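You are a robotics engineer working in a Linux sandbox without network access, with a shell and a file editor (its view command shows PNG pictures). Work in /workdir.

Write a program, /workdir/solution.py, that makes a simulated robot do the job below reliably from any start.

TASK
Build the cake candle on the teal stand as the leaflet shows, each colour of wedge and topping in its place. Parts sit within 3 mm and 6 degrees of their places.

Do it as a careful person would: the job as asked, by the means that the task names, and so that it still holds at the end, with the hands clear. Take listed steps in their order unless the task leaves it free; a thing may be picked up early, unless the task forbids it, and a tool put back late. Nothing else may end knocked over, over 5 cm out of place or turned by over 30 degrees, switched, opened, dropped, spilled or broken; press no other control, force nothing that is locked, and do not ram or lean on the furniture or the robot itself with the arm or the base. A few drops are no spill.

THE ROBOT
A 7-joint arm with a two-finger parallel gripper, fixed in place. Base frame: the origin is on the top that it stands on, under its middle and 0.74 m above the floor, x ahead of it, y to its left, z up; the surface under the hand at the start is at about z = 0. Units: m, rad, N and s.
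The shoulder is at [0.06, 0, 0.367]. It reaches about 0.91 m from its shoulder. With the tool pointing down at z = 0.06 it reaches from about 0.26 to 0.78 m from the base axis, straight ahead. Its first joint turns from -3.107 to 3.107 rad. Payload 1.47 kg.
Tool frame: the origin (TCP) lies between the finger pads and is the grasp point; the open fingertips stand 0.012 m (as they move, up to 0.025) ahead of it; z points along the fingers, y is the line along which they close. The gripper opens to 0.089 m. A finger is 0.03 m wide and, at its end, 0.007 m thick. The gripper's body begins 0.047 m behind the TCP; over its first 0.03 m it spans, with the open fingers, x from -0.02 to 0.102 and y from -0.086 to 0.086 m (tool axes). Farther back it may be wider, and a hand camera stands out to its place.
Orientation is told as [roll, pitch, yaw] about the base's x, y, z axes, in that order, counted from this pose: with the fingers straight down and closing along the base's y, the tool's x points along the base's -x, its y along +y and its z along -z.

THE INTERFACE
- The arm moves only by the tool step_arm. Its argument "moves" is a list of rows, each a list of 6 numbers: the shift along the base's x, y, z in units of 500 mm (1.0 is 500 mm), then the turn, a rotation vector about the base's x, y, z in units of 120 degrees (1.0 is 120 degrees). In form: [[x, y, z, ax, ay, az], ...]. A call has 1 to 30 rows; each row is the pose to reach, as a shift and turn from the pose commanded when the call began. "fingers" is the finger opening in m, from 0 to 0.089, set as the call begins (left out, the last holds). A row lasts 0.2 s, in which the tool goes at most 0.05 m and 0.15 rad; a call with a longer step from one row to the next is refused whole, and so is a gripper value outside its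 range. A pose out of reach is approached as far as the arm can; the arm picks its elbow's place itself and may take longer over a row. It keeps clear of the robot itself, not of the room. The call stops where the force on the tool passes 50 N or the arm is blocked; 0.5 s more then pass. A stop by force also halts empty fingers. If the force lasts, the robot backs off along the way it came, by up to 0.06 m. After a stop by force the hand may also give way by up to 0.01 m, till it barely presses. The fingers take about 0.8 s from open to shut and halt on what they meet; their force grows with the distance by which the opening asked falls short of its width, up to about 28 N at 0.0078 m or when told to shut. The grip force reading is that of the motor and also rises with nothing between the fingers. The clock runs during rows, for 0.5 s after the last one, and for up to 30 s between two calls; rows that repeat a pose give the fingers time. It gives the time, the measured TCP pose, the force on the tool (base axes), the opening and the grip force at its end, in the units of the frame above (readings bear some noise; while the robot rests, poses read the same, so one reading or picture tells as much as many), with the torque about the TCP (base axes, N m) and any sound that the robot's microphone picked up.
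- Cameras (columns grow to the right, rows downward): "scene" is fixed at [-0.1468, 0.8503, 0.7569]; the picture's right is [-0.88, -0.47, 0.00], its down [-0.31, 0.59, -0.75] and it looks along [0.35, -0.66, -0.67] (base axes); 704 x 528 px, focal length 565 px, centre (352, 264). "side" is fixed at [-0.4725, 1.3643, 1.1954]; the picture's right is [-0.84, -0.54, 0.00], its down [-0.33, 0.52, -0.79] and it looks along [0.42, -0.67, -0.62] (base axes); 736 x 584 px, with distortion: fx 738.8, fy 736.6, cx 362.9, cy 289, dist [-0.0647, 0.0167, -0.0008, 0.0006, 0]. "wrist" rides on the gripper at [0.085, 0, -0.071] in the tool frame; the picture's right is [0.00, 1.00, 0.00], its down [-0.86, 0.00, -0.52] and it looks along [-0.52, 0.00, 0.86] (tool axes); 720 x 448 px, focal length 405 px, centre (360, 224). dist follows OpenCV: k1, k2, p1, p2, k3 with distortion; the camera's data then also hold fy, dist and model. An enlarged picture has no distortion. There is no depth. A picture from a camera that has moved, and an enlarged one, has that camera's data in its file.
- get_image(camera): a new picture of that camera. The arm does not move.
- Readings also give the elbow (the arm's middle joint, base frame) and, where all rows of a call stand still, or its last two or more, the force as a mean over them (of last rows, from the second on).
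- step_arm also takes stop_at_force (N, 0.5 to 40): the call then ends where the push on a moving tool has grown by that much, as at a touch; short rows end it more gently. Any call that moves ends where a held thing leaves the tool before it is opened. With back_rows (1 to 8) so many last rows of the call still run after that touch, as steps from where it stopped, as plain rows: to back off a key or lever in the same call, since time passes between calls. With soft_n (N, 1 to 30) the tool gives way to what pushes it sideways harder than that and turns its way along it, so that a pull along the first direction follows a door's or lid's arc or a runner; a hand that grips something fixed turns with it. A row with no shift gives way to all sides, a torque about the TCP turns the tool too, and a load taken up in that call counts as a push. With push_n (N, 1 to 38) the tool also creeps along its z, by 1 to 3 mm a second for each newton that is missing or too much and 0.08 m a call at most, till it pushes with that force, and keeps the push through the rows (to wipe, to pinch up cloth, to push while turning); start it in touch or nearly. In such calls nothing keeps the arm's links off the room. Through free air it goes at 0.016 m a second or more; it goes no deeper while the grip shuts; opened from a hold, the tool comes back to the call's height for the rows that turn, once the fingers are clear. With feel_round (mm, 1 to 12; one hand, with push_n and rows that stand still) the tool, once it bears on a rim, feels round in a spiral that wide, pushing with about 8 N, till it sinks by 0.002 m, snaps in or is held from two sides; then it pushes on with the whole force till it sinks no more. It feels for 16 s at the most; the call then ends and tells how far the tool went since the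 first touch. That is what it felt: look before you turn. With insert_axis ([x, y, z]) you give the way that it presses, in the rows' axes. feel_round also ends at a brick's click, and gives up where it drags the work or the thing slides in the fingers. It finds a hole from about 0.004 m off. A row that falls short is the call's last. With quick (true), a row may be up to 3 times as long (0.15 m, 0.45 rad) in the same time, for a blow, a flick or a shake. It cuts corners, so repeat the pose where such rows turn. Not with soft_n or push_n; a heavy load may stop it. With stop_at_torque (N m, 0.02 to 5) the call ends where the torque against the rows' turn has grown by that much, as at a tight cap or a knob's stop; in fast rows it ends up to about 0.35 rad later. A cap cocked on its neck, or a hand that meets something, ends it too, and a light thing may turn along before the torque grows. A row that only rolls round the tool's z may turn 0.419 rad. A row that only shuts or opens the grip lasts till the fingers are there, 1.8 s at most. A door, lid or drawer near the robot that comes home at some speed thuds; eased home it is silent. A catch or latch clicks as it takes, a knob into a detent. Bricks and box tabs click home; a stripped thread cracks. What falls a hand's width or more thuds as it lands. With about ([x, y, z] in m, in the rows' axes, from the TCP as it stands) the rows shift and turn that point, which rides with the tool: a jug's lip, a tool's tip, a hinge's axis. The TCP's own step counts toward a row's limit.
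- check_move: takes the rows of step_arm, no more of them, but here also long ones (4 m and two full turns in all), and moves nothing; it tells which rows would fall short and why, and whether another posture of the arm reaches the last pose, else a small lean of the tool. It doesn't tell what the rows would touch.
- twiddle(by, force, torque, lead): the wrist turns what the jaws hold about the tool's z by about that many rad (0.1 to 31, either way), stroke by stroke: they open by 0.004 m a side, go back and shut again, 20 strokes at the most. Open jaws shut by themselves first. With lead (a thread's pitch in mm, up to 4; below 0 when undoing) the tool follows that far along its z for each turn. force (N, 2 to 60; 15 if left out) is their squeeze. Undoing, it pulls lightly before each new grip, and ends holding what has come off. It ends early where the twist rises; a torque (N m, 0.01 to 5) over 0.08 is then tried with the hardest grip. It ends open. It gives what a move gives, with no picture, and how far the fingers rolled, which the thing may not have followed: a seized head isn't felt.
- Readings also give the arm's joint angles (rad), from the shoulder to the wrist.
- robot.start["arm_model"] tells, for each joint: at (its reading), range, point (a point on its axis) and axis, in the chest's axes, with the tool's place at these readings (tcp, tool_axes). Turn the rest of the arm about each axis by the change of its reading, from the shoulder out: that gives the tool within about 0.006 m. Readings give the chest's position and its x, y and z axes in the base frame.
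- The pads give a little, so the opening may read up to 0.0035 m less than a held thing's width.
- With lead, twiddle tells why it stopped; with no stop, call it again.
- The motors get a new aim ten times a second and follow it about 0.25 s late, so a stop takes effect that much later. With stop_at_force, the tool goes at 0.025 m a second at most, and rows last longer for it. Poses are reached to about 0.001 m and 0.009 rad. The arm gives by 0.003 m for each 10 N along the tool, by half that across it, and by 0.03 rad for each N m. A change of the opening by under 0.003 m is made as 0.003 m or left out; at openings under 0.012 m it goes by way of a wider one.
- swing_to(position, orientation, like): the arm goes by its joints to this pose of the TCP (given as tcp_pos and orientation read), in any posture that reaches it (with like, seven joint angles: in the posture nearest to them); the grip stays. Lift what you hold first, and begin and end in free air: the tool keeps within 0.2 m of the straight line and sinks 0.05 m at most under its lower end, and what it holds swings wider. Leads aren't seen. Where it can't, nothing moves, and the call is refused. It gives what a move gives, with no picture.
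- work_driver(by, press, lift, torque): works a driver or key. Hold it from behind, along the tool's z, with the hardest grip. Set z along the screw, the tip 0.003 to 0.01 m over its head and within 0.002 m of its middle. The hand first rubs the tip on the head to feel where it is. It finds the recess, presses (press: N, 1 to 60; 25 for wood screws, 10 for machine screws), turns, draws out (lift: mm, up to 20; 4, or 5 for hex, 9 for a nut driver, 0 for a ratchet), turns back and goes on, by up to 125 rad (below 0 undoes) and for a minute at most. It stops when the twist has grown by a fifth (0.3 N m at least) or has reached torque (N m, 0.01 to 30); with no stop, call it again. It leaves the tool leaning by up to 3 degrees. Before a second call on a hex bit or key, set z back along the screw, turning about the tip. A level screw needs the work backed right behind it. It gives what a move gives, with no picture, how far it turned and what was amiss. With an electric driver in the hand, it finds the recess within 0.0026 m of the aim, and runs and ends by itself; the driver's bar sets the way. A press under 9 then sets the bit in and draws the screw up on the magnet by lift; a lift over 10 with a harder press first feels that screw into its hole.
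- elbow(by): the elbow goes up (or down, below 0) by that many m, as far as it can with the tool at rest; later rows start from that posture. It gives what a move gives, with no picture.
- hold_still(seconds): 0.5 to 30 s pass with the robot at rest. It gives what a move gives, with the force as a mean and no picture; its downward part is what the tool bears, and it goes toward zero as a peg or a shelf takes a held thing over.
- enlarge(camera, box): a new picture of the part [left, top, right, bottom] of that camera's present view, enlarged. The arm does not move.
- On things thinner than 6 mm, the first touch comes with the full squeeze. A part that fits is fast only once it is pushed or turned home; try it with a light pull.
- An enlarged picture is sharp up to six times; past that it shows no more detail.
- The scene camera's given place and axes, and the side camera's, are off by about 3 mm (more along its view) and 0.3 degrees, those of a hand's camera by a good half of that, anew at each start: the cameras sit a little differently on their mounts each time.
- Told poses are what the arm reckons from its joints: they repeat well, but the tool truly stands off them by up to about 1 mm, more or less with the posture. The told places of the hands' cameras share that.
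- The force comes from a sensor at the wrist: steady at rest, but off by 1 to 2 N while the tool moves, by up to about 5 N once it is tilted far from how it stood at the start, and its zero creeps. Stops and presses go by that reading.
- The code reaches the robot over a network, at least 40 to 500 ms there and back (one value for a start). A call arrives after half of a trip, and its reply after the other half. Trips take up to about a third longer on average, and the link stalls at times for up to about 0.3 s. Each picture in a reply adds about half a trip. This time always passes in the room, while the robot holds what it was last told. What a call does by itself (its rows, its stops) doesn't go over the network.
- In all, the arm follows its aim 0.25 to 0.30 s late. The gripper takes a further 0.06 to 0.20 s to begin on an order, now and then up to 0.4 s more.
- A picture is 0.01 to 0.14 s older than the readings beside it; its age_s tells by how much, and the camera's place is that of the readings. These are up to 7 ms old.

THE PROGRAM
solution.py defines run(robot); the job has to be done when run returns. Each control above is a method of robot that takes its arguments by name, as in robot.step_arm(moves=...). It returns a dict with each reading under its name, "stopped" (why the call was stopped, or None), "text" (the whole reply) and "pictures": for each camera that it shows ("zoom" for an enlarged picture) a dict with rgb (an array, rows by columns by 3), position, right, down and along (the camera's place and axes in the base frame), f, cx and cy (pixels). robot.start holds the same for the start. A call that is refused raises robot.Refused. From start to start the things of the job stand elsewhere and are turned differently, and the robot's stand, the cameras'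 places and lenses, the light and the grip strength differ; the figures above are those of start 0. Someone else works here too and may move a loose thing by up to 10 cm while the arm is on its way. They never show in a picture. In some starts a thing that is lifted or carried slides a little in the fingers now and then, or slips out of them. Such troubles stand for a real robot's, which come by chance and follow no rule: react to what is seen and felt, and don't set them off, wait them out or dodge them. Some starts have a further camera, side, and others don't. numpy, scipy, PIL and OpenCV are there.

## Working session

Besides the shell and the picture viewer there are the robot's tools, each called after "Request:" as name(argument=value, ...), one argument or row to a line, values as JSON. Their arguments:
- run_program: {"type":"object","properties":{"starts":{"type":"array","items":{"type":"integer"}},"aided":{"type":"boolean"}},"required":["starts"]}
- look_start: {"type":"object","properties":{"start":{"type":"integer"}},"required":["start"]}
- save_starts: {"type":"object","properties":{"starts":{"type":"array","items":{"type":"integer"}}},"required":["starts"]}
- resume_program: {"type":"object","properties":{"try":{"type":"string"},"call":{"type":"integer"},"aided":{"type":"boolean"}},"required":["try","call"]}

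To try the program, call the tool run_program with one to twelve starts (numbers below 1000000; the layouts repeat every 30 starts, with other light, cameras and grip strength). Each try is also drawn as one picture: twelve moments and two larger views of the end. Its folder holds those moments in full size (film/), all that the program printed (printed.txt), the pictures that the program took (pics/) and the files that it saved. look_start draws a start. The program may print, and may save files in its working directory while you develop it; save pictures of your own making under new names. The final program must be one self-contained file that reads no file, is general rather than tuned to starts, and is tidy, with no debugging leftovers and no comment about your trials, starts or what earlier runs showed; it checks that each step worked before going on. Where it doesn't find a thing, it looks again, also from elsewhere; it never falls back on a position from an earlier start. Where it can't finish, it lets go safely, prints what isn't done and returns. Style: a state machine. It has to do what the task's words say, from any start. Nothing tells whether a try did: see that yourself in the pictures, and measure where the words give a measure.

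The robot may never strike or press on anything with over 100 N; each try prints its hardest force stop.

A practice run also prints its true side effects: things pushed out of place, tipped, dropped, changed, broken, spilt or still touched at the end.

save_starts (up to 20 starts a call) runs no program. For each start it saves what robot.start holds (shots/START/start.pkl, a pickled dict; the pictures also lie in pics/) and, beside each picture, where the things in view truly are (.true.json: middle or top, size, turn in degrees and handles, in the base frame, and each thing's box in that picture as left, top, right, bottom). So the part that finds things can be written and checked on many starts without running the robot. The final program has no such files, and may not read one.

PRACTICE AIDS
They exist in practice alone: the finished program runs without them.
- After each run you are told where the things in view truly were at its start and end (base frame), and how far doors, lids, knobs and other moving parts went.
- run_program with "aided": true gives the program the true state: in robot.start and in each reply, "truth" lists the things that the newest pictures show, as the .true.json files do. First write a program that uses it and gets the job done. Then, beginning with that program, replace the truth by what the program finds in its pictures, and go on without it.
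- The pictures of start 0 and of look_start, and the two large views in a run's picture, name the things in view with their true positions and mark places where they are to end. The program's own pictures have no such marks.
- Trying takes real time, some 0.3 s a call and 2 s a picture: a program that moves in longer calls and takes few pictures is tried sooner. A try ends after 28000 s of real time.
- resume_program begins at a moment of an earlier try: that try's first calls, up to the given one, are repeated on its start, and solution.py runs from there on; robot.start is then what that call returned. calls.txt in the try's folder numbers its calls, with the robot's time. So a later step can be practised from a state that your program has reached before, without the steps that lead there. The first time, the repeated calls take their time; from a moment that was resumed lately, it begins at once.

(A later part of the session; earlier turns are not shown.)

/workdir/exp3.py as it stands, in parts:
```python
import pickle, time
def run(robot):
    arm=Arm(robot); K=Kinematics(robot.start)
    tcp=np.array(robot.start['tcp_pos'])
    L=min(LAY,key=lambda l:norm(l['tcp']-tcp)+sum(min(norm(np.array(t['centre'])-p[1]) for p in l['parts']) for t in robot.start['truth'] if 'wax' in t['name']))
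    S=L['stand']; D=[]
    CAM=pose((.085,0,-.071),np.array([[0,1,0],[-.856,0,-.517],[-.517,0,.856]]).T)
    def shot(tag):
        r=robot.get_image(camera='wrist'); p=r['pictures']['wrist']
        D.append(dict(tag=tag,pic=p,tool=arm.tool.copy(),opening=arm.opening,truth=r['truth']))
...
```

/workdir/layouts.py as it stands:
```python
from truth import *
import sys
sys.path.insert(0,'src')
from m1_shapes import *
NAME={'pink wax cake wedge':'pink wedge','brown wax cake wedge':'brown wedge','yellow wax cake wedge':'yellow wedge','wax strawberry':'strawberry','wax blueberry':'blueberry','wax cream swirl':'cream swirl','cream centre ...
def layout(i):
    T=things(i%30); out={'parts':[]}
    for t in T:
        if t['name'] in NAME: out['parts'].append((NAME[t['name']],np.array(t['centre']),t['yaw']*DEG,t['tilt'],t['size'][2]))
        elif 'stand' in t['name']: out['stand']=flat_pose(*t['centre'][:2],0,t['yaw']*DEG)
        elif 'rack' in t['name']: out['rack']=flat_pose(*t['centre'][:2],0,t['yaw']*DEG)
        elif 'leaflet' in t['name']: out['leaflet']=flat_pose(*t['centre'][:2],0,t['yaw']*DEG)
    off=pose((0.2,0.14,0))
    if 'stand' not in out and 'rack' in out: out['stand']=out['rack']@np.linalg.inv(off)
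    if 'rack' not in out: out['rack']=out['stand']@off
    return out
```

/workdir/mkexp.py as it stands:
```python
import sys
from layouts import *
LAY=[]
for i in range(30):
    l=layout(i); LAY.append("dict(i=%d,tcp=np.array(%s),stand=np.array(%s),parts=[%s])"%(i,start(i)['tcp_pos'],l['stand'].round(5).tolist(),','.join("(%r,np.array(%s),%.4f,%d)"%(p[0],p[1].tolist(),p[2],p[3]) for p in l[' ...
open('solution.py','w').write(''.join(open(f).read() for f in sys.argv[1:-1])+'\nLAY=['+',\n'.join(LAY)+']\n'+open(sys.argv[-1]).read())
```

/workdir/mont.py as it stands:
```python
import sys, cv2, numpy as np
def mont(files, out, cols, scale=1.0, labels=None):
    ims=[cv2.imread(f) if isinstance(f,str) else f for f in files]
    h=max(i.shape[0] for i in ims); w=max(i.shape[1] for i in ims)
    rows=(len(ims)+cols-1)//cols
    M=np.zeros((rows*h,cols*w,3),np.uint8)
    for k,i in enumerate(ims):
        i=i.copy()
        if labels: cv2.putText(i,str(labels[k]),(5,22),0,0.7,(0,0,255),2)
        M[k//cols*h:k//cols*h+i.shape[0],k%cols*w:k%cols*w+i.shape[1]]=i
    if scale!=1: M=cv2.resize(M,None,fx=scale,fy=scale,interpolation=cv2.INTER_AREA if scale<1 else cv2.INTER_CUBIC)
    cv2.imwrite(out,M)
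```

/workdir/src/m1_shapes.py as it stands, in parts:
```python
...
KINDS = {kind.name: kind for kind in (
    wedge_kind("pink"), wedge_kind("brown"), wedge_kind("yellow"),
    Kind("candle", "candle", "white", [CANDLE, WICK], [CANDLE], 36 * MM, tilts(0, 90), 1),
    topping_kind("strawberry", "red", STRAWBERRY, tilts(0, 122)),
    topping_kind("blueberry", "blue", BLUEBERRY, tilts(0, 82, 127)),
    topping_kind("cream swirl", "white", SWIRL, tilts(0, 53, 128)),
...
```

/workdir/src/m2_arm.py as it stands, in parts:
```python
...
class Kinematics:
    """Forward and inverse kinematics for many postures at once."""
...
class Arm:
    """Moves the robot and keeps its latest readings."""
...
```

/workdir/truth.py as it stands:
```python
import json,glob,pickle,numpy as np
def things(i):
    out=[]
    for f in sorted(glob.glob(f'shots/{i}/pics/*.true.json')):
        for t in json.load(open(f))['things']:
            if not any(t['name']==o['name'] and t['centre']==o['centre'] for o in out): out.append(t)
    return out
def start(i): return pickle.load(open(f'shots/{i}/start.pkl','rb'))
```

Request:
run_program(
  starts=[31],
  aided=true,
)

```text
start 31: the program ran to its end; ended at 54 s after 41 calls; force stops 0; side effects: none; picture: runs/007_start31/film.png
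truly, at the start (base frame, m): pink wax cake wedge middle [0.302, 0.598, 0.024], turned -178.0 degrees; wax strawberry middle [0.446, 0.445, 0.018], turned -89.0 degrees; brown wax cake wedge middle [0.336, 0.173, 0.024], turned -170.0 degrees; wax cream swirl middle [0.055, 0.289, 0.017], turned 147.0 degrees; yellow wax cake wedge middle [0.406, 0.569, 0.024], turned -47.0 degrees; wax blueberry middle [0.465, 0.203, 0.013], turned -155.0 degrees; pink wax cake wedge middle [0.191, 0.108, 0.024], turned -172.0 degrees; wax strawberry middle [0.355, 0.271, 0.012], turned -89.0 degrees; brown wax cake wedge middle [0.078, 0.535, 0.024], turned 151.0 degrees; wax cream swirl middle [0.466, 0.153, 0.011], turned -70.0 degrees; yellow wax cake wedge middle [0.104, 0.371, 0.024], turned -51.0 degrees; wax blueberry middle [0.464, 0.071, 0.013], turned 147.0 degrees; cream centre candle middle [0.196, 0.799, 0.045], turned -2.0 degrees; purple wax flower middle [0.242, 0.267, 0.007], turned 20.0 degrees; teal cake stand middle [0.27, 0.43, 0.018], turned -90.0 degrees; topping rack middle [0.41, 0.23, 0.009], turned -90.0 degrees
truly, at the end (base frame, m): pink wax cake wedge middle [0.302, 0.598, 0.024], turned -178.0 degrees; wax strawberry middle [0.446, 0.445, 0.018], turned -89.0 degrees; brown wax cake wedge middle [0.336, 0.173, 0.024], turned -170.0 degrees; wax cream swirl middle [0.055, 0.289, 0.017], turned 147.0 degrees; yellow wax cake wedge middle [0.406, 0.569, 0.024], turned -47.0 degrees; wax blueberry middle [0.465, 0.203, 0.013], turned -155.0 degrees; pink wax cake wedge middle [0.191, 0.108, 0.024], turned -172.0 degrees; wax strawberry middle [0.355, 0.271, 0.012], turned -89.0 degrees; brown wax cake wedge middle [0.078, 0.535, 0.024], turned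 151.0 degrees; wax cream swirl middle [0.466, 0.153, 0.011], turned -70.0 degrees; yellow wax cake wedge middle [0.104, 0.371, 0.024], turned -51.0 degrees; wax blueberry middle [0.464, 0.071, 0.013], turned 147.0 degrees; cream centre candle middle [0.196, 0.799, 0.045], turned -2.0 degrees; purple wax flower middle [0.242, 0.267, 0.007], turned 20.0 degrees; teal cake stand middle [0.27, 0.43, 0.018], turned -90.0 degrees; topping rack middle [0.41, 0.23, 0.009], turned -90.0 degrees
swing True None dq 0.49 qerr [ 0.03  0.   -0.03 -0.   -0.    0.    0.  ] q [ 0.79  0.06  0.    1.83  0.53  1.42 -1.95] err [ 0.2 -0.3 -0.2] [-5.  0. -3.] 2.6000000000000005
swing True None dq 0.69 qerr [ 0.02  0.   -0.02 -0.   -0.   -0.    0.  ] q [ 0.12 -0.23 -0.01  2.09  0.31  1.72 -2.53] err [ 0.3 -0.2 -0.5] [-1.  1.  1.] 
swing True None dq 0.83 qerr [ 0.    0.    0.   -0.   -0.   -0.    0.01] q [ 0.96 -0.79 -0.05  2.57  0.51  1.45 -1.77] err [-0.1  0.7  0.2] [-4. -2. -1.] 
swing True None dq 1.28 qerr [-0.03  0.    0.04  0.   -0.02 -0.    0.  ] q [ 1.34  0.49  0.04  1.35  0.42  0.92 -0.92] err [ 0.3 -0.5  0. ] [1. 3. 5.] 
swing True None dq 0.32 qerr [ 0.   -0.   -0.01  0.    0.01  0.   -0.01] q [ 1.07  0.69  0.03  1.06  0.28  0.92 -0.59] err [ 1.3 -1.  -0.1] [-2. -2.  3.] 
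swing True None dq 1.20 qerr [-0.06 -0.    0.05 -0.    0.02  0.01 -0.02] q [ 1.23 -0.32 -0.03  2.26  0.58  1.17 -1.63] err [ 0.1 -0.3 -0.3] [ 2. -0.  3.] 
swing True None dq 0.60 qerr [-0.05 -0.    0.05  0.01 -0.02 -0.01  0.01] q [ 1.12  0.27  0.    2.2   0.    0.68 -1.05] err [-0.9 -0.2  0.2] [ 5. -0.  3.] 
corr [0.  0.3 0. ] [-4. -1. -3.]
corr [0.3 0.4 0. ] [ 3.  4. -2.]
corr [-0.3 -0.4  0. ] [ 1. -8.  6.]
swing True None dq 1.53 qerr [ 0.02 -0.   -0.02  0.    0.01 -0.   -0.01] q [ 1.12  0.27  0.    2.2   0.    0.68 -2.55] err [-0.4  0.   0.6] [ 3.  2. -2.] 
swing True None dq 3.59 qerr [-0.01  0.    0.01  0.   -0.01  0.    0.  ] q [1.12 0.27 0.   2.2  0.   0.68 1.03] err [-0.1 -0.3 -0.1] [-2. -0.  1.] 
swing True None dq 0.57 qerr [ 0.07 -0.   -0.08  0.   -0.01 -0.    0.01] q [ 0.56 -0.07 -0.    2.76  0.    0.44  1.18] err [-0.2 -0.5 -0.3] [ 1.  2. -2.] 
swing True None dq 0.26 qerr [-0.02 -0.    0.02  0.   -0.   -0.    0.  ] q [0.74 0.14 0.   2.5  0.   0.5  1.21] err [ 0.3 -0.9  0. ] [ 2. -1. -2.] 
swing True None dq 0.81 qerr [-0.12 -0.    0.13 -0.    0.02  0.01 -0.01] q [ 0.97 -0.07 -0.    2.77  0.    0.44  2.02] err [-0.2  0.3  0.1] [-4.  2. -0.] 
swing True None dq 1.37 qerr [-0.01  0.    0.01 -0.   -0.01 -0.    0.  ] q [1.19 0.81 0.   1.4  0.   0.93 1.94] err [ 0.6  0.1 -0.8] [-1.  1.  5.] 
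swing True None dq 1.49 qerr [-0.05 -0.    0.06  0.    0.03 -0.   -0.02] q [ 1.59 -0.18 -0.    2.89  0.    0.44  1.87] err [-0.5  0.4  0.1] [ 3.  3. -0.]
```

```bash
cd /workdir; ls runs; head -14 runs/007*/printed.txt | cut -c1-200
```

```text
003_start0
004_start0
005_start1
006_start1
007_start31
swing True None dq 0.49 qerr [ 0.03  0.   -0.03 -0.   -0.    0.    0.  ] q [ 0.79  0.06  0.    1.83  0.53  1.42 -1.95] err [ 0.2 -0.3 -0.2] [-5.  0. -3.] 2.6000000000000005
swing True None dq 0.69 qerr [ 0.02  0.   -0.02 -0.   -0.   -0.    0.  ] q [ 0.12 -0.23 -0.01  2.09  0.31  1.72 -2.53] err [ 0.3 -0.2 -0.5] [-1.  1.  1.] 
swing True None dq 0.83 qerr [ 0.    0.    0.   -0.   -0.   -0.    0.01] q [ 0.96 -0.79 -0.05  2.57  0.51  1.45 -1.77] err [-0.1  0.7  0.2] [-4. -2. -1.] 
swing True None dq 1.28 qerr [-0.03  0.    0.04  0.   -0.02 -0.    0.  ] q [ 1.34  0.49  0.04  1.35  0.42  0.92 -0.92] err [ 0.3 -0.5  0. ] [1. 3. 5.] 
swing True None dq 0.32 qerr [ 0.   -0.   -0.01  0.    0.01  0.   -0.01] q [ 1.07  0.69  0.03  1.06  0.28  0.92 -0.59] err [ 1.3 -1.  -0.1] [-2. -2.  3.] 
swing True None dq 1.20 qerr [-0.06 -0.    0.05 -0.    0.02  0.01 -0.02] q [ 1.23 -0.32 -0.03  2.26  0.58  1.17 -1.63] err [ 0.1 -0.3 -0.3] [ 2. -0.  3.] 
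swing True None dq 0.60 qerr [-0.05 -0.    0.05  0.01 -0.02 -0.01  0.01] q [ 1.12  0.27  0.    2.2   0.    0.68 -1.05] err [-0.9 -0.2  0.2] [ 5. -0.  3.] 
corr [0.  0.3 0. ] [-4. -1. -3.]
corr [0.3 0.4 0. ] [ 3.  4. -2.]
corr [-0.3 -0.4  0. ] [ 1. -8.  6.]
swing True None dq 1.53 qerr [ 0.02 -0.   -0.02  0.    0.01 -0.   -0.01] q [ 1.12  0.27  0.    2.2   0.    0.68 -2.55] err [-0.4  0.   0.6] [ 3.  2. -2.] 
swing True None dq 3.59 qerr [-0.01  0.    0.01  0.   -0.01  0.    0.  ] q [1.12 0.27 0.   2.2  0.   0.68 1.03] err [-0.1 -0.3 -0.1] [-2. -0.  1.] 
swing True None dq 0.57 qerr [ 0.07 -0.   -0.08  0.   -0.01 -0.    0.01] q [ 0.56 -0.07 -0.    2.76  0.    0.44  1.18] err [-0.2 -0.5 -0.3] [ 1.  2. -2.] 
swing True None dq 0.26 qerr [-0.02 -0.    0.02  0.   -0.   -0.    0.  ] q [0.74 0.14 0.   2.5  0.   0.5  1.21] err [ 0.3 -0.9  0. ] [ 2. -1. -2.] 
```

```bash
cd /workdir
sed -i "s/^def run(robot):/def run(robot):\n    print=lambda *a:None/" exp3.py; python3 mkexp.py src/m1_shapes.py src/m2_arm.py exp3.py
```

```text
(no output)
```

Request:
run_program(
  starts=[35,37,40,44,46,48,49,54],
  aided=true,
)

```text
start 35: the program ran to its end; ended at 52 s after 43 calls; force stops 0; side effects: none; picture: runs/008_start35/film.png
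truly, at the start (base frame, m): pink wax cake wedge middle [0.454, 0.355, 0.024], turned 50.0 degrees; wax strawberry middle [0.322, -0.267, 0.012], turned 59.0 degrees; brown wax cake wedge middle [0.186, 0.072, 0.024], turned -63.0 degrees; wax cream swirl middle [0.48, -0.107, 0.011], turned -72.0 degrees; yellow wax cake wedge middle [0.745, 0.17, 0.024], turned 43.0 degrees; wax blueberry middle [0.218, -0.209, 0.013], turned 124.0 degrees; pink wax cake wedge middle [0.192, -0.143, 0.024], turned 58.0 degrees; wax strawberry middle [0.393, -0.267, 0.018], turned 114.0 degrees; brown wax cake wedge middle [0.574, 0.188, 0.024], turned -121.0 degrees; wax cream swirl middle [0.299, -0.119, 0.017], turned 131.0 degrees; yellow wax cake wedge middle [0.34, -0.064, 0.024], turned -128.0 degrees; wax blueberry middle [0.521, 0.01, 0.013], turned -99.0 degrees; cream centre candle middle [0.594, 0.32, 0.045], turned -173.0 degrees; purple wax flower middle [0.606, 0.073, 0.007], turned 33.0 degrees; leaflet middle [0.639, -0.101, 0.133], turned -135.0 degrees; teal cake stand middle [0.424, 0.113, 0.018], turned -135.0 degrees
truly, at the end (base frame, m): pink wax cake wedge middle [0.454, 0.355, 0.024], turned 50.0 degrees; wax strawberry middle [0.322, -0.267, 0.012], turned 59.0 degrees; brown wax cake wedge middle [0.186, 0.072, 0.024], turned -63.0 degrees; wax cream swirl middle [0.48, -0.107, 0.011], turned -72.0 degrees; yellow wax cake wedge middle [0.745, 0.17, 0.024], turned 43.0 degrees; wax blueberry middle [0.218, -0.209, 0.013], turned 124.0 degrees; pink wax cake wedge middle [0.192, -0.143, 0.024], turned 58.0 degrees; wax strawberry middle [0.393, -0.267, 0.018], turned 114.0 degrees; brown wax cake wedge middle [0.574, 0.188, 0.024], turned -121.0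 degrees; wax cream swirl middle [0.299, -0.119, 0.017], turned 131.0 degrees; yellow wax cake wedge middle [0.34, -0.064, 0.024], turned -128.0 degrees; wax blueberry middle [0.521, 0.01, 0.013], turned -99.0 degrees; cream centre candle middle [0.594, 0.32, 0.045], turned -173.0 degrees; purple wax flower middle [0.606, 0.073, 0.007], turned 33.0 degrees; teal cake stand middle [0.424, 0.113, 0.018], turned -135.0 degrees; green dinner candle middle [0.761, 0.365, 0.067], turned -135.0 degrees

start 37: the program ran to its end; ended at 66 s after 39 calls; force stops 0; side effects: none; picture: runs/008_start37/film.png
truly, at the start (base frame, m): pink wax cake wedge middle [0.688, 0.416, 0.024], turned -145.0 degrees; wax strawberry middle [0.221, -0.176, 0.018], turned 85.0 degrees; brown wax cake wedge middle [0.366, -0.017, 0.024], turned -62.0 degrees; wax cream swirl middle [0.62, 0.073, 0.017], turned 180.0 degrees; yellow wax cake wedge middle [0.311, 0.199, 0.024], turned -157.0 degrees; wax blueberry middle [0.246, -0.267, 0.013], turned 17.0 degrees; pink wax cake wedge middle [0.223, -0.032, 0.024], turned 65.0 degrees; wax strawberry middle [0.465, -0.098, 0.018], turned 48.0 degrees; brown wax cake wedge middle [0.331, 0.381, 0.024], turned 152.0 degrees; wax cream swirl middle [0.39, -0.203, 0.011], turned -122.0 degrees; yellow wax cake wedge middle [0.265, 0.057, 0.024], turned -117.0 degrees; wax blueberry middle [0.532, 0.246, 0.013], turned 98.0 degrees; cream centre candle middle [0.598, 0.234, 0.045], turned -58.0 degrees; purple wax flower middle [0.565, 0.019, 0.007], turned 44.0 degrees; teal cake stand middle [0.424, 0.113, 0.018], turned -135.0 degrees; topping rack middle [0.382, -0.127, 0.009], turned -135.0 degrees
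truly, at the end (base frame, m): pink wax cake wedge middle [0.688, 0.416, 0.024], turned -145.0 degrees; wax strawberry middle [0.221, -0.176, 0.018], turned 85.0 degrees; brown wax cake wedge middle [0.366, -0.017, 0.024], turned -62.0 degrees; wax cream swirl middle [0.62, 0.073, 0.017], turned 180.0 degrees; yellow wax cake wedge middle [0.311, 0.199, 0.024], turned -157.0 degrees; wax blueberry middle [0.246, -0.267, 0.013], turned 17.0 degrees; pink wax cake wedge middle [0.223, -0.032, 0.024], turned 65.0 degrees; wax strawberry middle [0.465, -0.098, 0.018], turned 48.0 degrees; brown wax cake wedge middle [0.331, 0.381, 0.024], turned 152.0 degrees; wax cream swirl middle [0.39, -0.203, 0.011], turned -122.0 degrees; yellow wax cake wedge middle [0.265, 0.057, 0.024], turned -117.0 degrees; wax blueberry middle [0.532, 0.246, 0.013], turned 98.0 degrees; cream centre candle middle [0.598, 0.234, 0.045], turned -58.0 degrees; purple wax flower middle [0.565, 0.019, 0.007], turned 44.0 degrees; green dinner candle middle [0.761, 0.365, 0.067], turned -135.0 degrees; teal cake stand middle [0.424, 0.113, 0.018], turned -135.0 degrees

start 40: the program ran to its end; ended at 49 s after 47 calls; force stops 0; side effects: none; picture: runs/008_start40/film.png
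truly, at the start (base frame, m): pink wax cake wedge middle [0.688, 0.369, 0.024], turned 35.0 degrees; wax strawberry middle [0.58, -0.001, 0.018], turned 87.0 degrees; brown wax cake wedge middle [0.347, -0.032, 0.024], turned -137.0 degrees; wax cream swirl middle [0.503, 0.23, 0.017], turned 132.0 degrees; yellow wax cake wedge middle [0.771, 0.093, 0.024], turned 144.0 degrees; wax blueberry middle [0.348, -0.118, 0.013], turned 170.0 degrees; pink wax cake wedge middle [0.327, 0.206, 0.024], turned -56.0 degrees; wax strawberry middle [0.4, -0.343, 0.018], turned 94.0 degrees; brown wax cake wedge middle [0.438, 0.292, 0.024], turned -28.0 degrees; wax cream swirl middle [0.281, -0.211, 0.017], turned 51.0 degrees; yellow wax cake wedge middle [0.243, -0.093, 0.024], turned 24.0 degrees; wax blueberry middle [0.363, -0.103, 0.009], turned 12.0 degrees; cream centre candle middle [0.569, 0.235, 0.045], turned 49.0 degrees; purple wax flower middle [0.234, -0.253, 0.007], turned 76.0 degrees; teal cake stand middle [0.46, 0.078, 0.018], turned -135.0 degrees; green dinner candle middle [0.796, 0.33, 0.067], turned -135.0 degrees
truly, at the end (base frame, m): pink wax cake wedge middle [0.688, 0.369, 0.024], turned 35.0 degrees; wax strawberry middle [0.58, -0.001, 0.018], turned 87.0 degrees; brown wax cake wedge middle [0.347, -0.032, 0.024], turned -137.0 degrees; wax cream swirl middle [0.503, 0.23, 0.017], turned 132.0 degrees; yellow wax cake wedge middle [0.771, 0.093, 0.024], turned 144.0 degrees; wax blueberry middle [0.348, -0.118, 0.013], turned 170.0 degrees; pink wax cake wedge middle [0.327, 0.206, 0.024], turned -56.0 degrees; wax strawberry middle [0.4, -0.343, 0.018], turned 94.0 degrees; brown wax cake wedge middle [0.438, 0.292, 0.024], turned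 -28.0 degrees; wax cream swirl middle [0.281, -0.211, 0.017], turned 51.0 degrees; yellow wax cake wedge middle [0.243, -0.093, 0.024], turned 24.0 degrees; wax blueberry middle [0.363, -0.103, 0.009], turned 12.0 degrees; cream centre candle middle [0.569, 0.235, 0.045], turned 49.0 degrees; purple wax flower middle [0.234, -0.253, 0.007], turned 76.0 degrees; teal cake stand middle [0.46, 0.078, 0.018], turned -135.0 degrees; green dinner candle middle [0.796, 0.33, 0.067], turned -135.0 degrees

start 44: the program ran to its end; ended at 55 s after 43 calls; force stops 0; side effects: none; picture: runs/008_start44/film.png
truly, at the start (base frame, m): pink wax cake wedge middle [0.662, 0.02, 0.024], turned 84.0 degrees; wax strawberry middle [0.246, -0.42, 0.012], turned -58.0 degrees; brown wax cake wedge middle [0.483, -0.055, 0.024], turned 22.0 degrees; wax cream swirl middle [0.289, -0.298, 0.017], turned 35.0 degrees; yellow wax cake wedge middle [0.739, -0.456, 0.024], turned -155.0 degrees; wax blueberry middle [0.132, -0.553, 0.013], turned 107.0 degrees; pink wax cake wedge middle [0.134, -0.282, 0.024], turned 163.0 degrees; wax strawberry middle [0.371, -0.052, 0.018], turned -78.0 degrees; brown wax cake wedge middle [0.64, -0.157, 0.024], turned -104.0 degrees; wax cream swirl middle [0.146, -0.178, 0.017], turned -14.0 degrees; yellow wax cake wedge middle [0.256, -0.205, 0.024], turned 11.0 degrees; wax blueberry middle [0.413, -0.35, 0.013], turned 131.0 degrees; cream centre candle middle [0.559, -0.25, 0.045], turned 120.0 degrees; purple wax flower middle [0.186, -0.077, 0.007], turned -78.0 degrees; teal cake stand middle [0.43, -0.22, 0.018], turned 180.0 degrees; topping rack middle [0.227, -0.369, 0.009], turned -179.0 degrees
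truly, at the end (base frame, m): pink wax cake wedge middle [0.662, 0.02, 0.024], turned 84.0 degrees; wax strawberry middle [0.246, -0.42, 0.012], turned -58.0 degrees; brown wax cake wedge middle [0.483, -0.055, 0.024], turned 22.0 degrees; wax cream swirl middle [0.289, -0.298, 0.017], turned 35.0 degrees; yellow wax cake wedge middle [0.739, -0.456, 0.024], turned -155.0 degrees; wax blueberry middle [0.132, -0.553, 0.013], turned 107.0 degrees; pink wax cake wedge middle [0.134, -0.282, 0.024], turned 163.0 degrees; wax strawberry middle [0.371, -0.052, 0.018], turned -78.0 degrees; brown wax cake wedge middle [0.64, -0.157, 0.024], turned -104.0 degrees; wax cream swirl middle [0.146, -0.178, 0.017], turned -14.0 degrees; yellow wax cake wedge middle [0.256, -0.205, 0.024], turned 11.0 degrees; wax blueberry middle [0.413, -0.35, 0.013], turned 131.0 degrees; cream centre candle middle [0.559, -0.25, 0.045], turned 120.0 degrees; purple wax flower middle [0.186, -0.077, 0.007], turned -78.0 degrees; teal cake stand middle [0.43, -0.22, 0.018], turned 180.0 degrees; green dinner candle middle [0.846, -0.28, 0.067], turned 180.0 degrees

start 46: the program ran to its end; ended at 59 s after 39 calls; force stops 0; side effects: none; picture: runs/008_start46/film.png
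truly, at the start (base frame, m): pink wax cake wedge middle [0.136, 0.548, 0.024], turned 21.0 degrees; wax strawberry middle [0.386, 0.439, 0.018], turned -128.0 degrees; brown wax cake wedge middle [0.317, 0.123, 0.024], turned -15.0 degrees; wax cream swirl middle [0.252, 0.078, 0.017], turned 75.0 degrees; yellow wax cake wedge middle [0.308, 0.548, 0.024], turned 79.0 degrees; pink wax cake wedge middle [0.104, 0.293, 0.024], turned -166.0 degrees; wax strawberry middle [0.465, 0.155, 0.012], turned 85.0 degrees; brown wax cake wedge middle [0.117, 0.424, 0.024], turned -27.0 degrees; wax cream swirl middle [0.501, 0.071, 0.017], turned 47.0 degrees; yellow wax cake wedge middle [0.309, 0.24, 0.024], turned -166.0 degrees; wax blueberry middle [0.366, -0.061, 0.013], turned 81.0 degrees; cream centre candle middle [0.24, 0.692, 0.045], turned -168.0 degrees; purple wax flower middle [0.224, -0.027, 0.007], turned 167.0 degrees; leaflet middle [0.574, 0.38, 0.133], turned -90.0 degrees; topping rack middle [0.41, 0.18, 0.009], turned -90.0 degrees; teal cake stand middle [0.27, 0.38, 0.018], turned -90.0 degrees
truly, at the end (base frame, m): pink wax cake wedge middle [0.136, 0.548, 0.024], turned 21.0 degrees; wax strawberry middle [0.386, 0.439, 0.018], turned -128.0 degrees; brown wax cake wedge middle [0.317, 0.123, 0.024], turned -15.0 degrees; wax cream swirl middle [0.252, 0.078, 0.017], turned 75.0 degrees; yellow wax cake wedge middle [0.308, 0.548, 0.024], turned 79.0 degrees; pink wax cake wedge middle [0.104, 0.293, 0.024], turned -166.0 degrees; wax strawberry middle [0.465, 0.155, 0.012], turned 85.0 degrees; brown wax cake wedge middle [0.117, 0.424, 0.024], turned -27.0 degrees; wax cream swirl middle [0.501, 0.071, 0.017], turned 47.0 degrees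; yellow wax cake wedge middle [0.309, 0.24, 0.024], turned -166.0 degrees; wax blueberry middle [0.366, -0.061, 0.013], turned 81.0 degrees; cream centre candle middle [0.24, 0.692, 0.045], turned -168.0 degrees; purple wax flower middle [0.224, -0.027, 0.007], turned 167.0 degrees; teal cake stand middle [0.27, 0.38, 0.018], turned -90.0 degrees; green dinner candle middle [0.33, 0.796, 0.067], turned -90.0 degrees; red dinner candle middle [0.33, 0.852, 0.047], turned -90.0 degrees

start 48: the program ran to its end; ended at 67 s after 46 calls; force stops 0; side effects: none; picture: runs/008_start48/film.png
truly, at the start (base frame, m): pink wax cake wedge middle [0.439, -0.333, 0.024], turned -61.0 degrees; wax strawberry middle [0.656, -0.397, 0.018], turned -9.0 degrees; brown wax cake wedge middle [0.354, -0.09, 0.024], turned -76.0 degrees; wax cream swirl middle [0.43, 0.064, 0.017], turned -12.0 degrees; yellow wax cake wedge middle [0.323, -0.337, 0.024], turned 36.0 degrees; wax blueberry middle [0.57, -0.177, 0.009], turned -51.0 degrees; pink wax cake wedge middle [0.697, -0.3, 0.024], turned -144.0 degrees; wax strawberry middle [0.616, -0.344, 0.018], turned -143.0 degrees; brown wax cake wedge middle [0.257, 0.048, 0.024], turned 116.0 degrees; wax cream swirl middle [0.526, -0.319, 0.017], turned -138.0 degrees; yellow wax cake wedge middle [0.87, -0.22, 0.024], turned 88.0 degrees; wax blueberry middle [0.566, -0.27, 0.013], turned -3.0 degrees; cream centre candle middle [0.332, 0.149, 0.045], turned -139.0 degrees; purple wax flower middle [0.375, -0.243, 0.007], turned -163.0 degrees; leaflet middle [0.718, 0.025, 0.133], turned -48.0 degrees; teal cake stand middle [0.488, -0.177, 0.018], turned -45.0 degrees
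truly, at the end (base frame, m): pink wax cake wedge middle [0.439, -0.333, 0.024], turned -61.0 degrees; wax strawberry middle [0.656, -0.397, 0.018], turned -9.0 degrees; brown wax cake wedge middle [0.354, -0.09, 0.024], turned -76.0 degrees; wax cream swirl middle [0.43, 0.064, 0.017], turned -12.0 degrees; yellow wax cake wedge middle [0.323, -0.337, 0.024], turned 36.0 degrees; wax blueberry middle [0.57, -0.177, 0.009], turned -51.0 degrees; pink wax cake wedge middle [0.697, -0.3, 0.024], turned -144.0 degrees; wax strawberry middle [0.616, -0.344, 0.018], turned -143.0 degrees; brown wax cake wedge middle [0.257, 0.048, 0.024], turned 116.0 degrees; wax cream swirl middle [0.526, -0.319, 0.017], turned -138.0 degrees; yellow wax cake wedge middle [0.87, -0.22, 0.024], turned 88.0 degrees; wax blueberry middle [0.566, -0.27, 0.013], turned -3.0 degrees; cream centre candle middle [0.332, 0.149, 0.045], turned -139.0 degrees; purple wax flower middle [0.375, -0.243, 0.007], turned -163.0 degrees; green dinner candle middle [0.236, 0.16, 0.067], turned -45.0 degrees; red dinner candle middle [0.196, 0.199, 0.047], turned -45.0 degrees
swing refused: it found no way there; nothing moved

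start 49: the program ran to its end; ended at 57 s after 39 calls; force stops 0; side effects: none; picture: runs/008_start49/film.png
truly, at the start (base frame, m): pink wax cake wedge middle [0.679, 0.332, 0.024], turned 56.0 degrees; wax strawberry middle [0.402, -0.001, 0.018], turned 79.0 degrees; brown wax cake wedge middle [0.347, 0.156, 0.024], turned -32.0 degrees; wax cream swirl middle [0.631, 0.138, 0.017], turned -50.0 degrees; yellow wax cake wedge middle [0.424, 0.349, 0.024], turned 52.0 degrees; wax blueberry middle [0.447, -0.161, 0.013], turned 25.0 degrees; pink wax cake wedge middle [0.218, 0.081, 0.024], turned 125.0 degrees; wax strawberry middle [0.421, -0.015, 0.012], turned -55.0 degrees; brown wax cake wedge middle [0.72, 0.207, 0.024], turned 177.0 degrees; wax cream swirl middle [0.355, -0.218, 0.017], turned -132.0 degrees; yellow wax cake wedge middle [0.449, 0.098, 0.024], turned 87.0 degrees; wax blueberry middle [0.393, 0.235, 0.013], turned 117.0 degrees; cream centre candle middle [0.725, 0.505, 0.045], turned 140.0 degrees; purple wax flower middle [0.269, -0.032, 0.007], turned 110.0 degrees; teal cake stand middle [0.53, 0.219, 0.018], turned -135.0 degrees
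truly, at the end (base frame, m): pink wax cake wedge middle [0.679, 0.332, 0.024], turned 56.0 degrees; wax strawberry middle [0.402, -0.001, 0.018], turned 79.0 degrees; brown wax cake wedge middle [0.347, 0.156, 0.024], turned -32.0 degrees; wax cream swirl middle [0.631, 0.138, 0.017], turned -50.0 degrees; yellow wax cake wedge middle [0.424, 0.349, 0.024], turned 52.0 degrees; wax blueberry middle [0.447, -0.161, 0.013], turned 25.0 degrees; pink wax cake wedge middle [0.218, 0.081, 0.024], turned 125.0 degrees; wax strawberry middle [0.421, -0.015, 0.012], turned -55.0 degrees; brown wax cake wedge middle [0.72, 0.207, 0.024], turned 177.0 degrees; wax cream swirl middle [0.355, -0.218, 0.017], turned -132.0 degrees; yellow wax cake wedge middle [0.449, 0.098, 0.024], turned 87.0 degrees; wax blueberry middle [0.393, 0.235, 0.013], turned 117.0 degrees; cream centre candle middle [0.725, 0.505, 0.045], turned 140.0 degrees; purple wax flower middle [0.269, -0.032, 0.007], turned 110.0 degrees; teal cake stand middle [0.53, 0.219, 0.018], turned -135.0 degrees; topping rack middle [0.488, -0.021, 0.009], turned -135.0 degrees

start 54: the program ran to its end; ended at 63 s after 41 calls; force stops 0; side effects: none; picture: runs/008_start54/film.png
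truly, at the start (base frame, m): pink wax cake wedge middle [0.786, 0.186, 0.024], turned 20.0 degrees; wax strawberry middle [0.419, -0.09, 0.018], turned -94.0 degrees; brown wax cake wedge middle [0.357, 0.206, 0.024], turned -55.0 degrees; wax cream swirl middle [0.303, -0.24, 0.012], turned 171.0 degrees; yellow wax cake wedge middle [0.633, 0.32, 0.024], turned -138.0 degrees; wax blueberry middle [0.279, -0.051, 0.013], turned 38.0 degrees; pink wax cake wedge middle [0.313, 0.016, 0.024], turned -36.0 degrees; wax strawberry middle [0.455, -0.052, 0.012], turned 167.0 degrees; brown wax cake wedge middle [0.637, 0.062, 0.024], turned 87.0 degrees; wax cream swirl middle [0.51, -0.282, 0.017], turned -149.0 degrees; yellow wax cake wedge middle [0.209, -0.15, 0.024], turned -174.0 degrees; wax blueberry middle [0.443, -0.282, 0.013], turned -32.0 degrees; cream centre candle middle [0.595, 0.226, 0.045], turned -81.0 degrees; purple wax flower middle [0.361, -0.057, 0.007], turned -72.0 degrees; topping rack middle [0.422, -0.167, 0.009], turned -135.0 degrees
truly, at the end (base frame, m): pink wax cake wedge middle [0.786, 0.186, 0.024], turned 20.0 degrees; wax strawberry middle [0.419, -0.09, 0.018], turned -94.0 degrees; brown wax cake wedge middle [0.357, 0.206, 0.024], turned -55.0 degrees; wax cream swirl middle [0.303, -0.24, 0.012], turned 171.0 degrees; yellow wax cake wedge middle [0.633, 0.32, 0.024], turned -138.0 degrees; wax blueberry middle [0.279, -0.051, 0.013], turned 38.0 degrees; pink wax cake wedge middle [0.313, 0.016, 0.024], turned -36.0 degrees; wax strawberry middle [0.455, -0.052, 0.012], turned 167.0 degrees; brown wax cake wedge middle [0.637, 0.062, 0.024], turned 87.0 degrees; wax cream swirl middle [0.51, -0.282, 0.017], turned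 -149.0 degrees; yellow wax cake wedge middle [0.209, -0.15, 0.024], turned -174.0 degrees; wax blueberry middle [0.443, -0.282, 0.013], turned -32.0 degrees; cream centre candle middle [0.595, 0.226, 0.045], turned -81.0 degrees; purple wax flower middle [0.361, -0.057, 0.007], turned -72.0 degrees; green dinner candle middle [0.796, 0.33, 0.067], turned -135.0 degrees; red dinner candle middle [0.836, 0.369, 0.047], turned -135.0 degrees
```

```bash
cd /workdir; ls runs/*/data.pkl
```

```text
runs/007_start31/data.pkl
runs/008_start35/data.pkl
runs/008_start37/data.pkl
runs/008_start40/data.pkl
runs/008_start44/data.pkl
runs/008_start46/data.pkl
runs/008_start48/data.pkl
runs/008_start49/data.pkl
runs/008_start54/data.pkl
```

```bash
cd /workdir
cat > data.py <<'E'
import pickle,glob
from layouts import *
from mont import mont
def sets():
    for f in sorted(glob.glob('runs/00[78]*/data.pkl')):
        i,D=pickle.load(open(f,'rb')); yield i,D
E
rm -f tmp/?.png; python3 -c "
from data import *
S=dict(sets())
ims=[];lab=[]
for i,ks in((5,(0,1,2,4)),(18,(0,5,6,9)),(24,(0,9,12,13)),(14,(5,10,13,14))):
    for k in ks:
        k=min(k,len(S[i])-1); ims.append(S[i][k]['pic']['rgb'][:,:,::-1]); lab.append('%d %d %s'%(i,k,S[i][k]['tag']))
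mont(ims,'tmp/a.png',4,0.7,lab)
"
```

```text
(no output)
```

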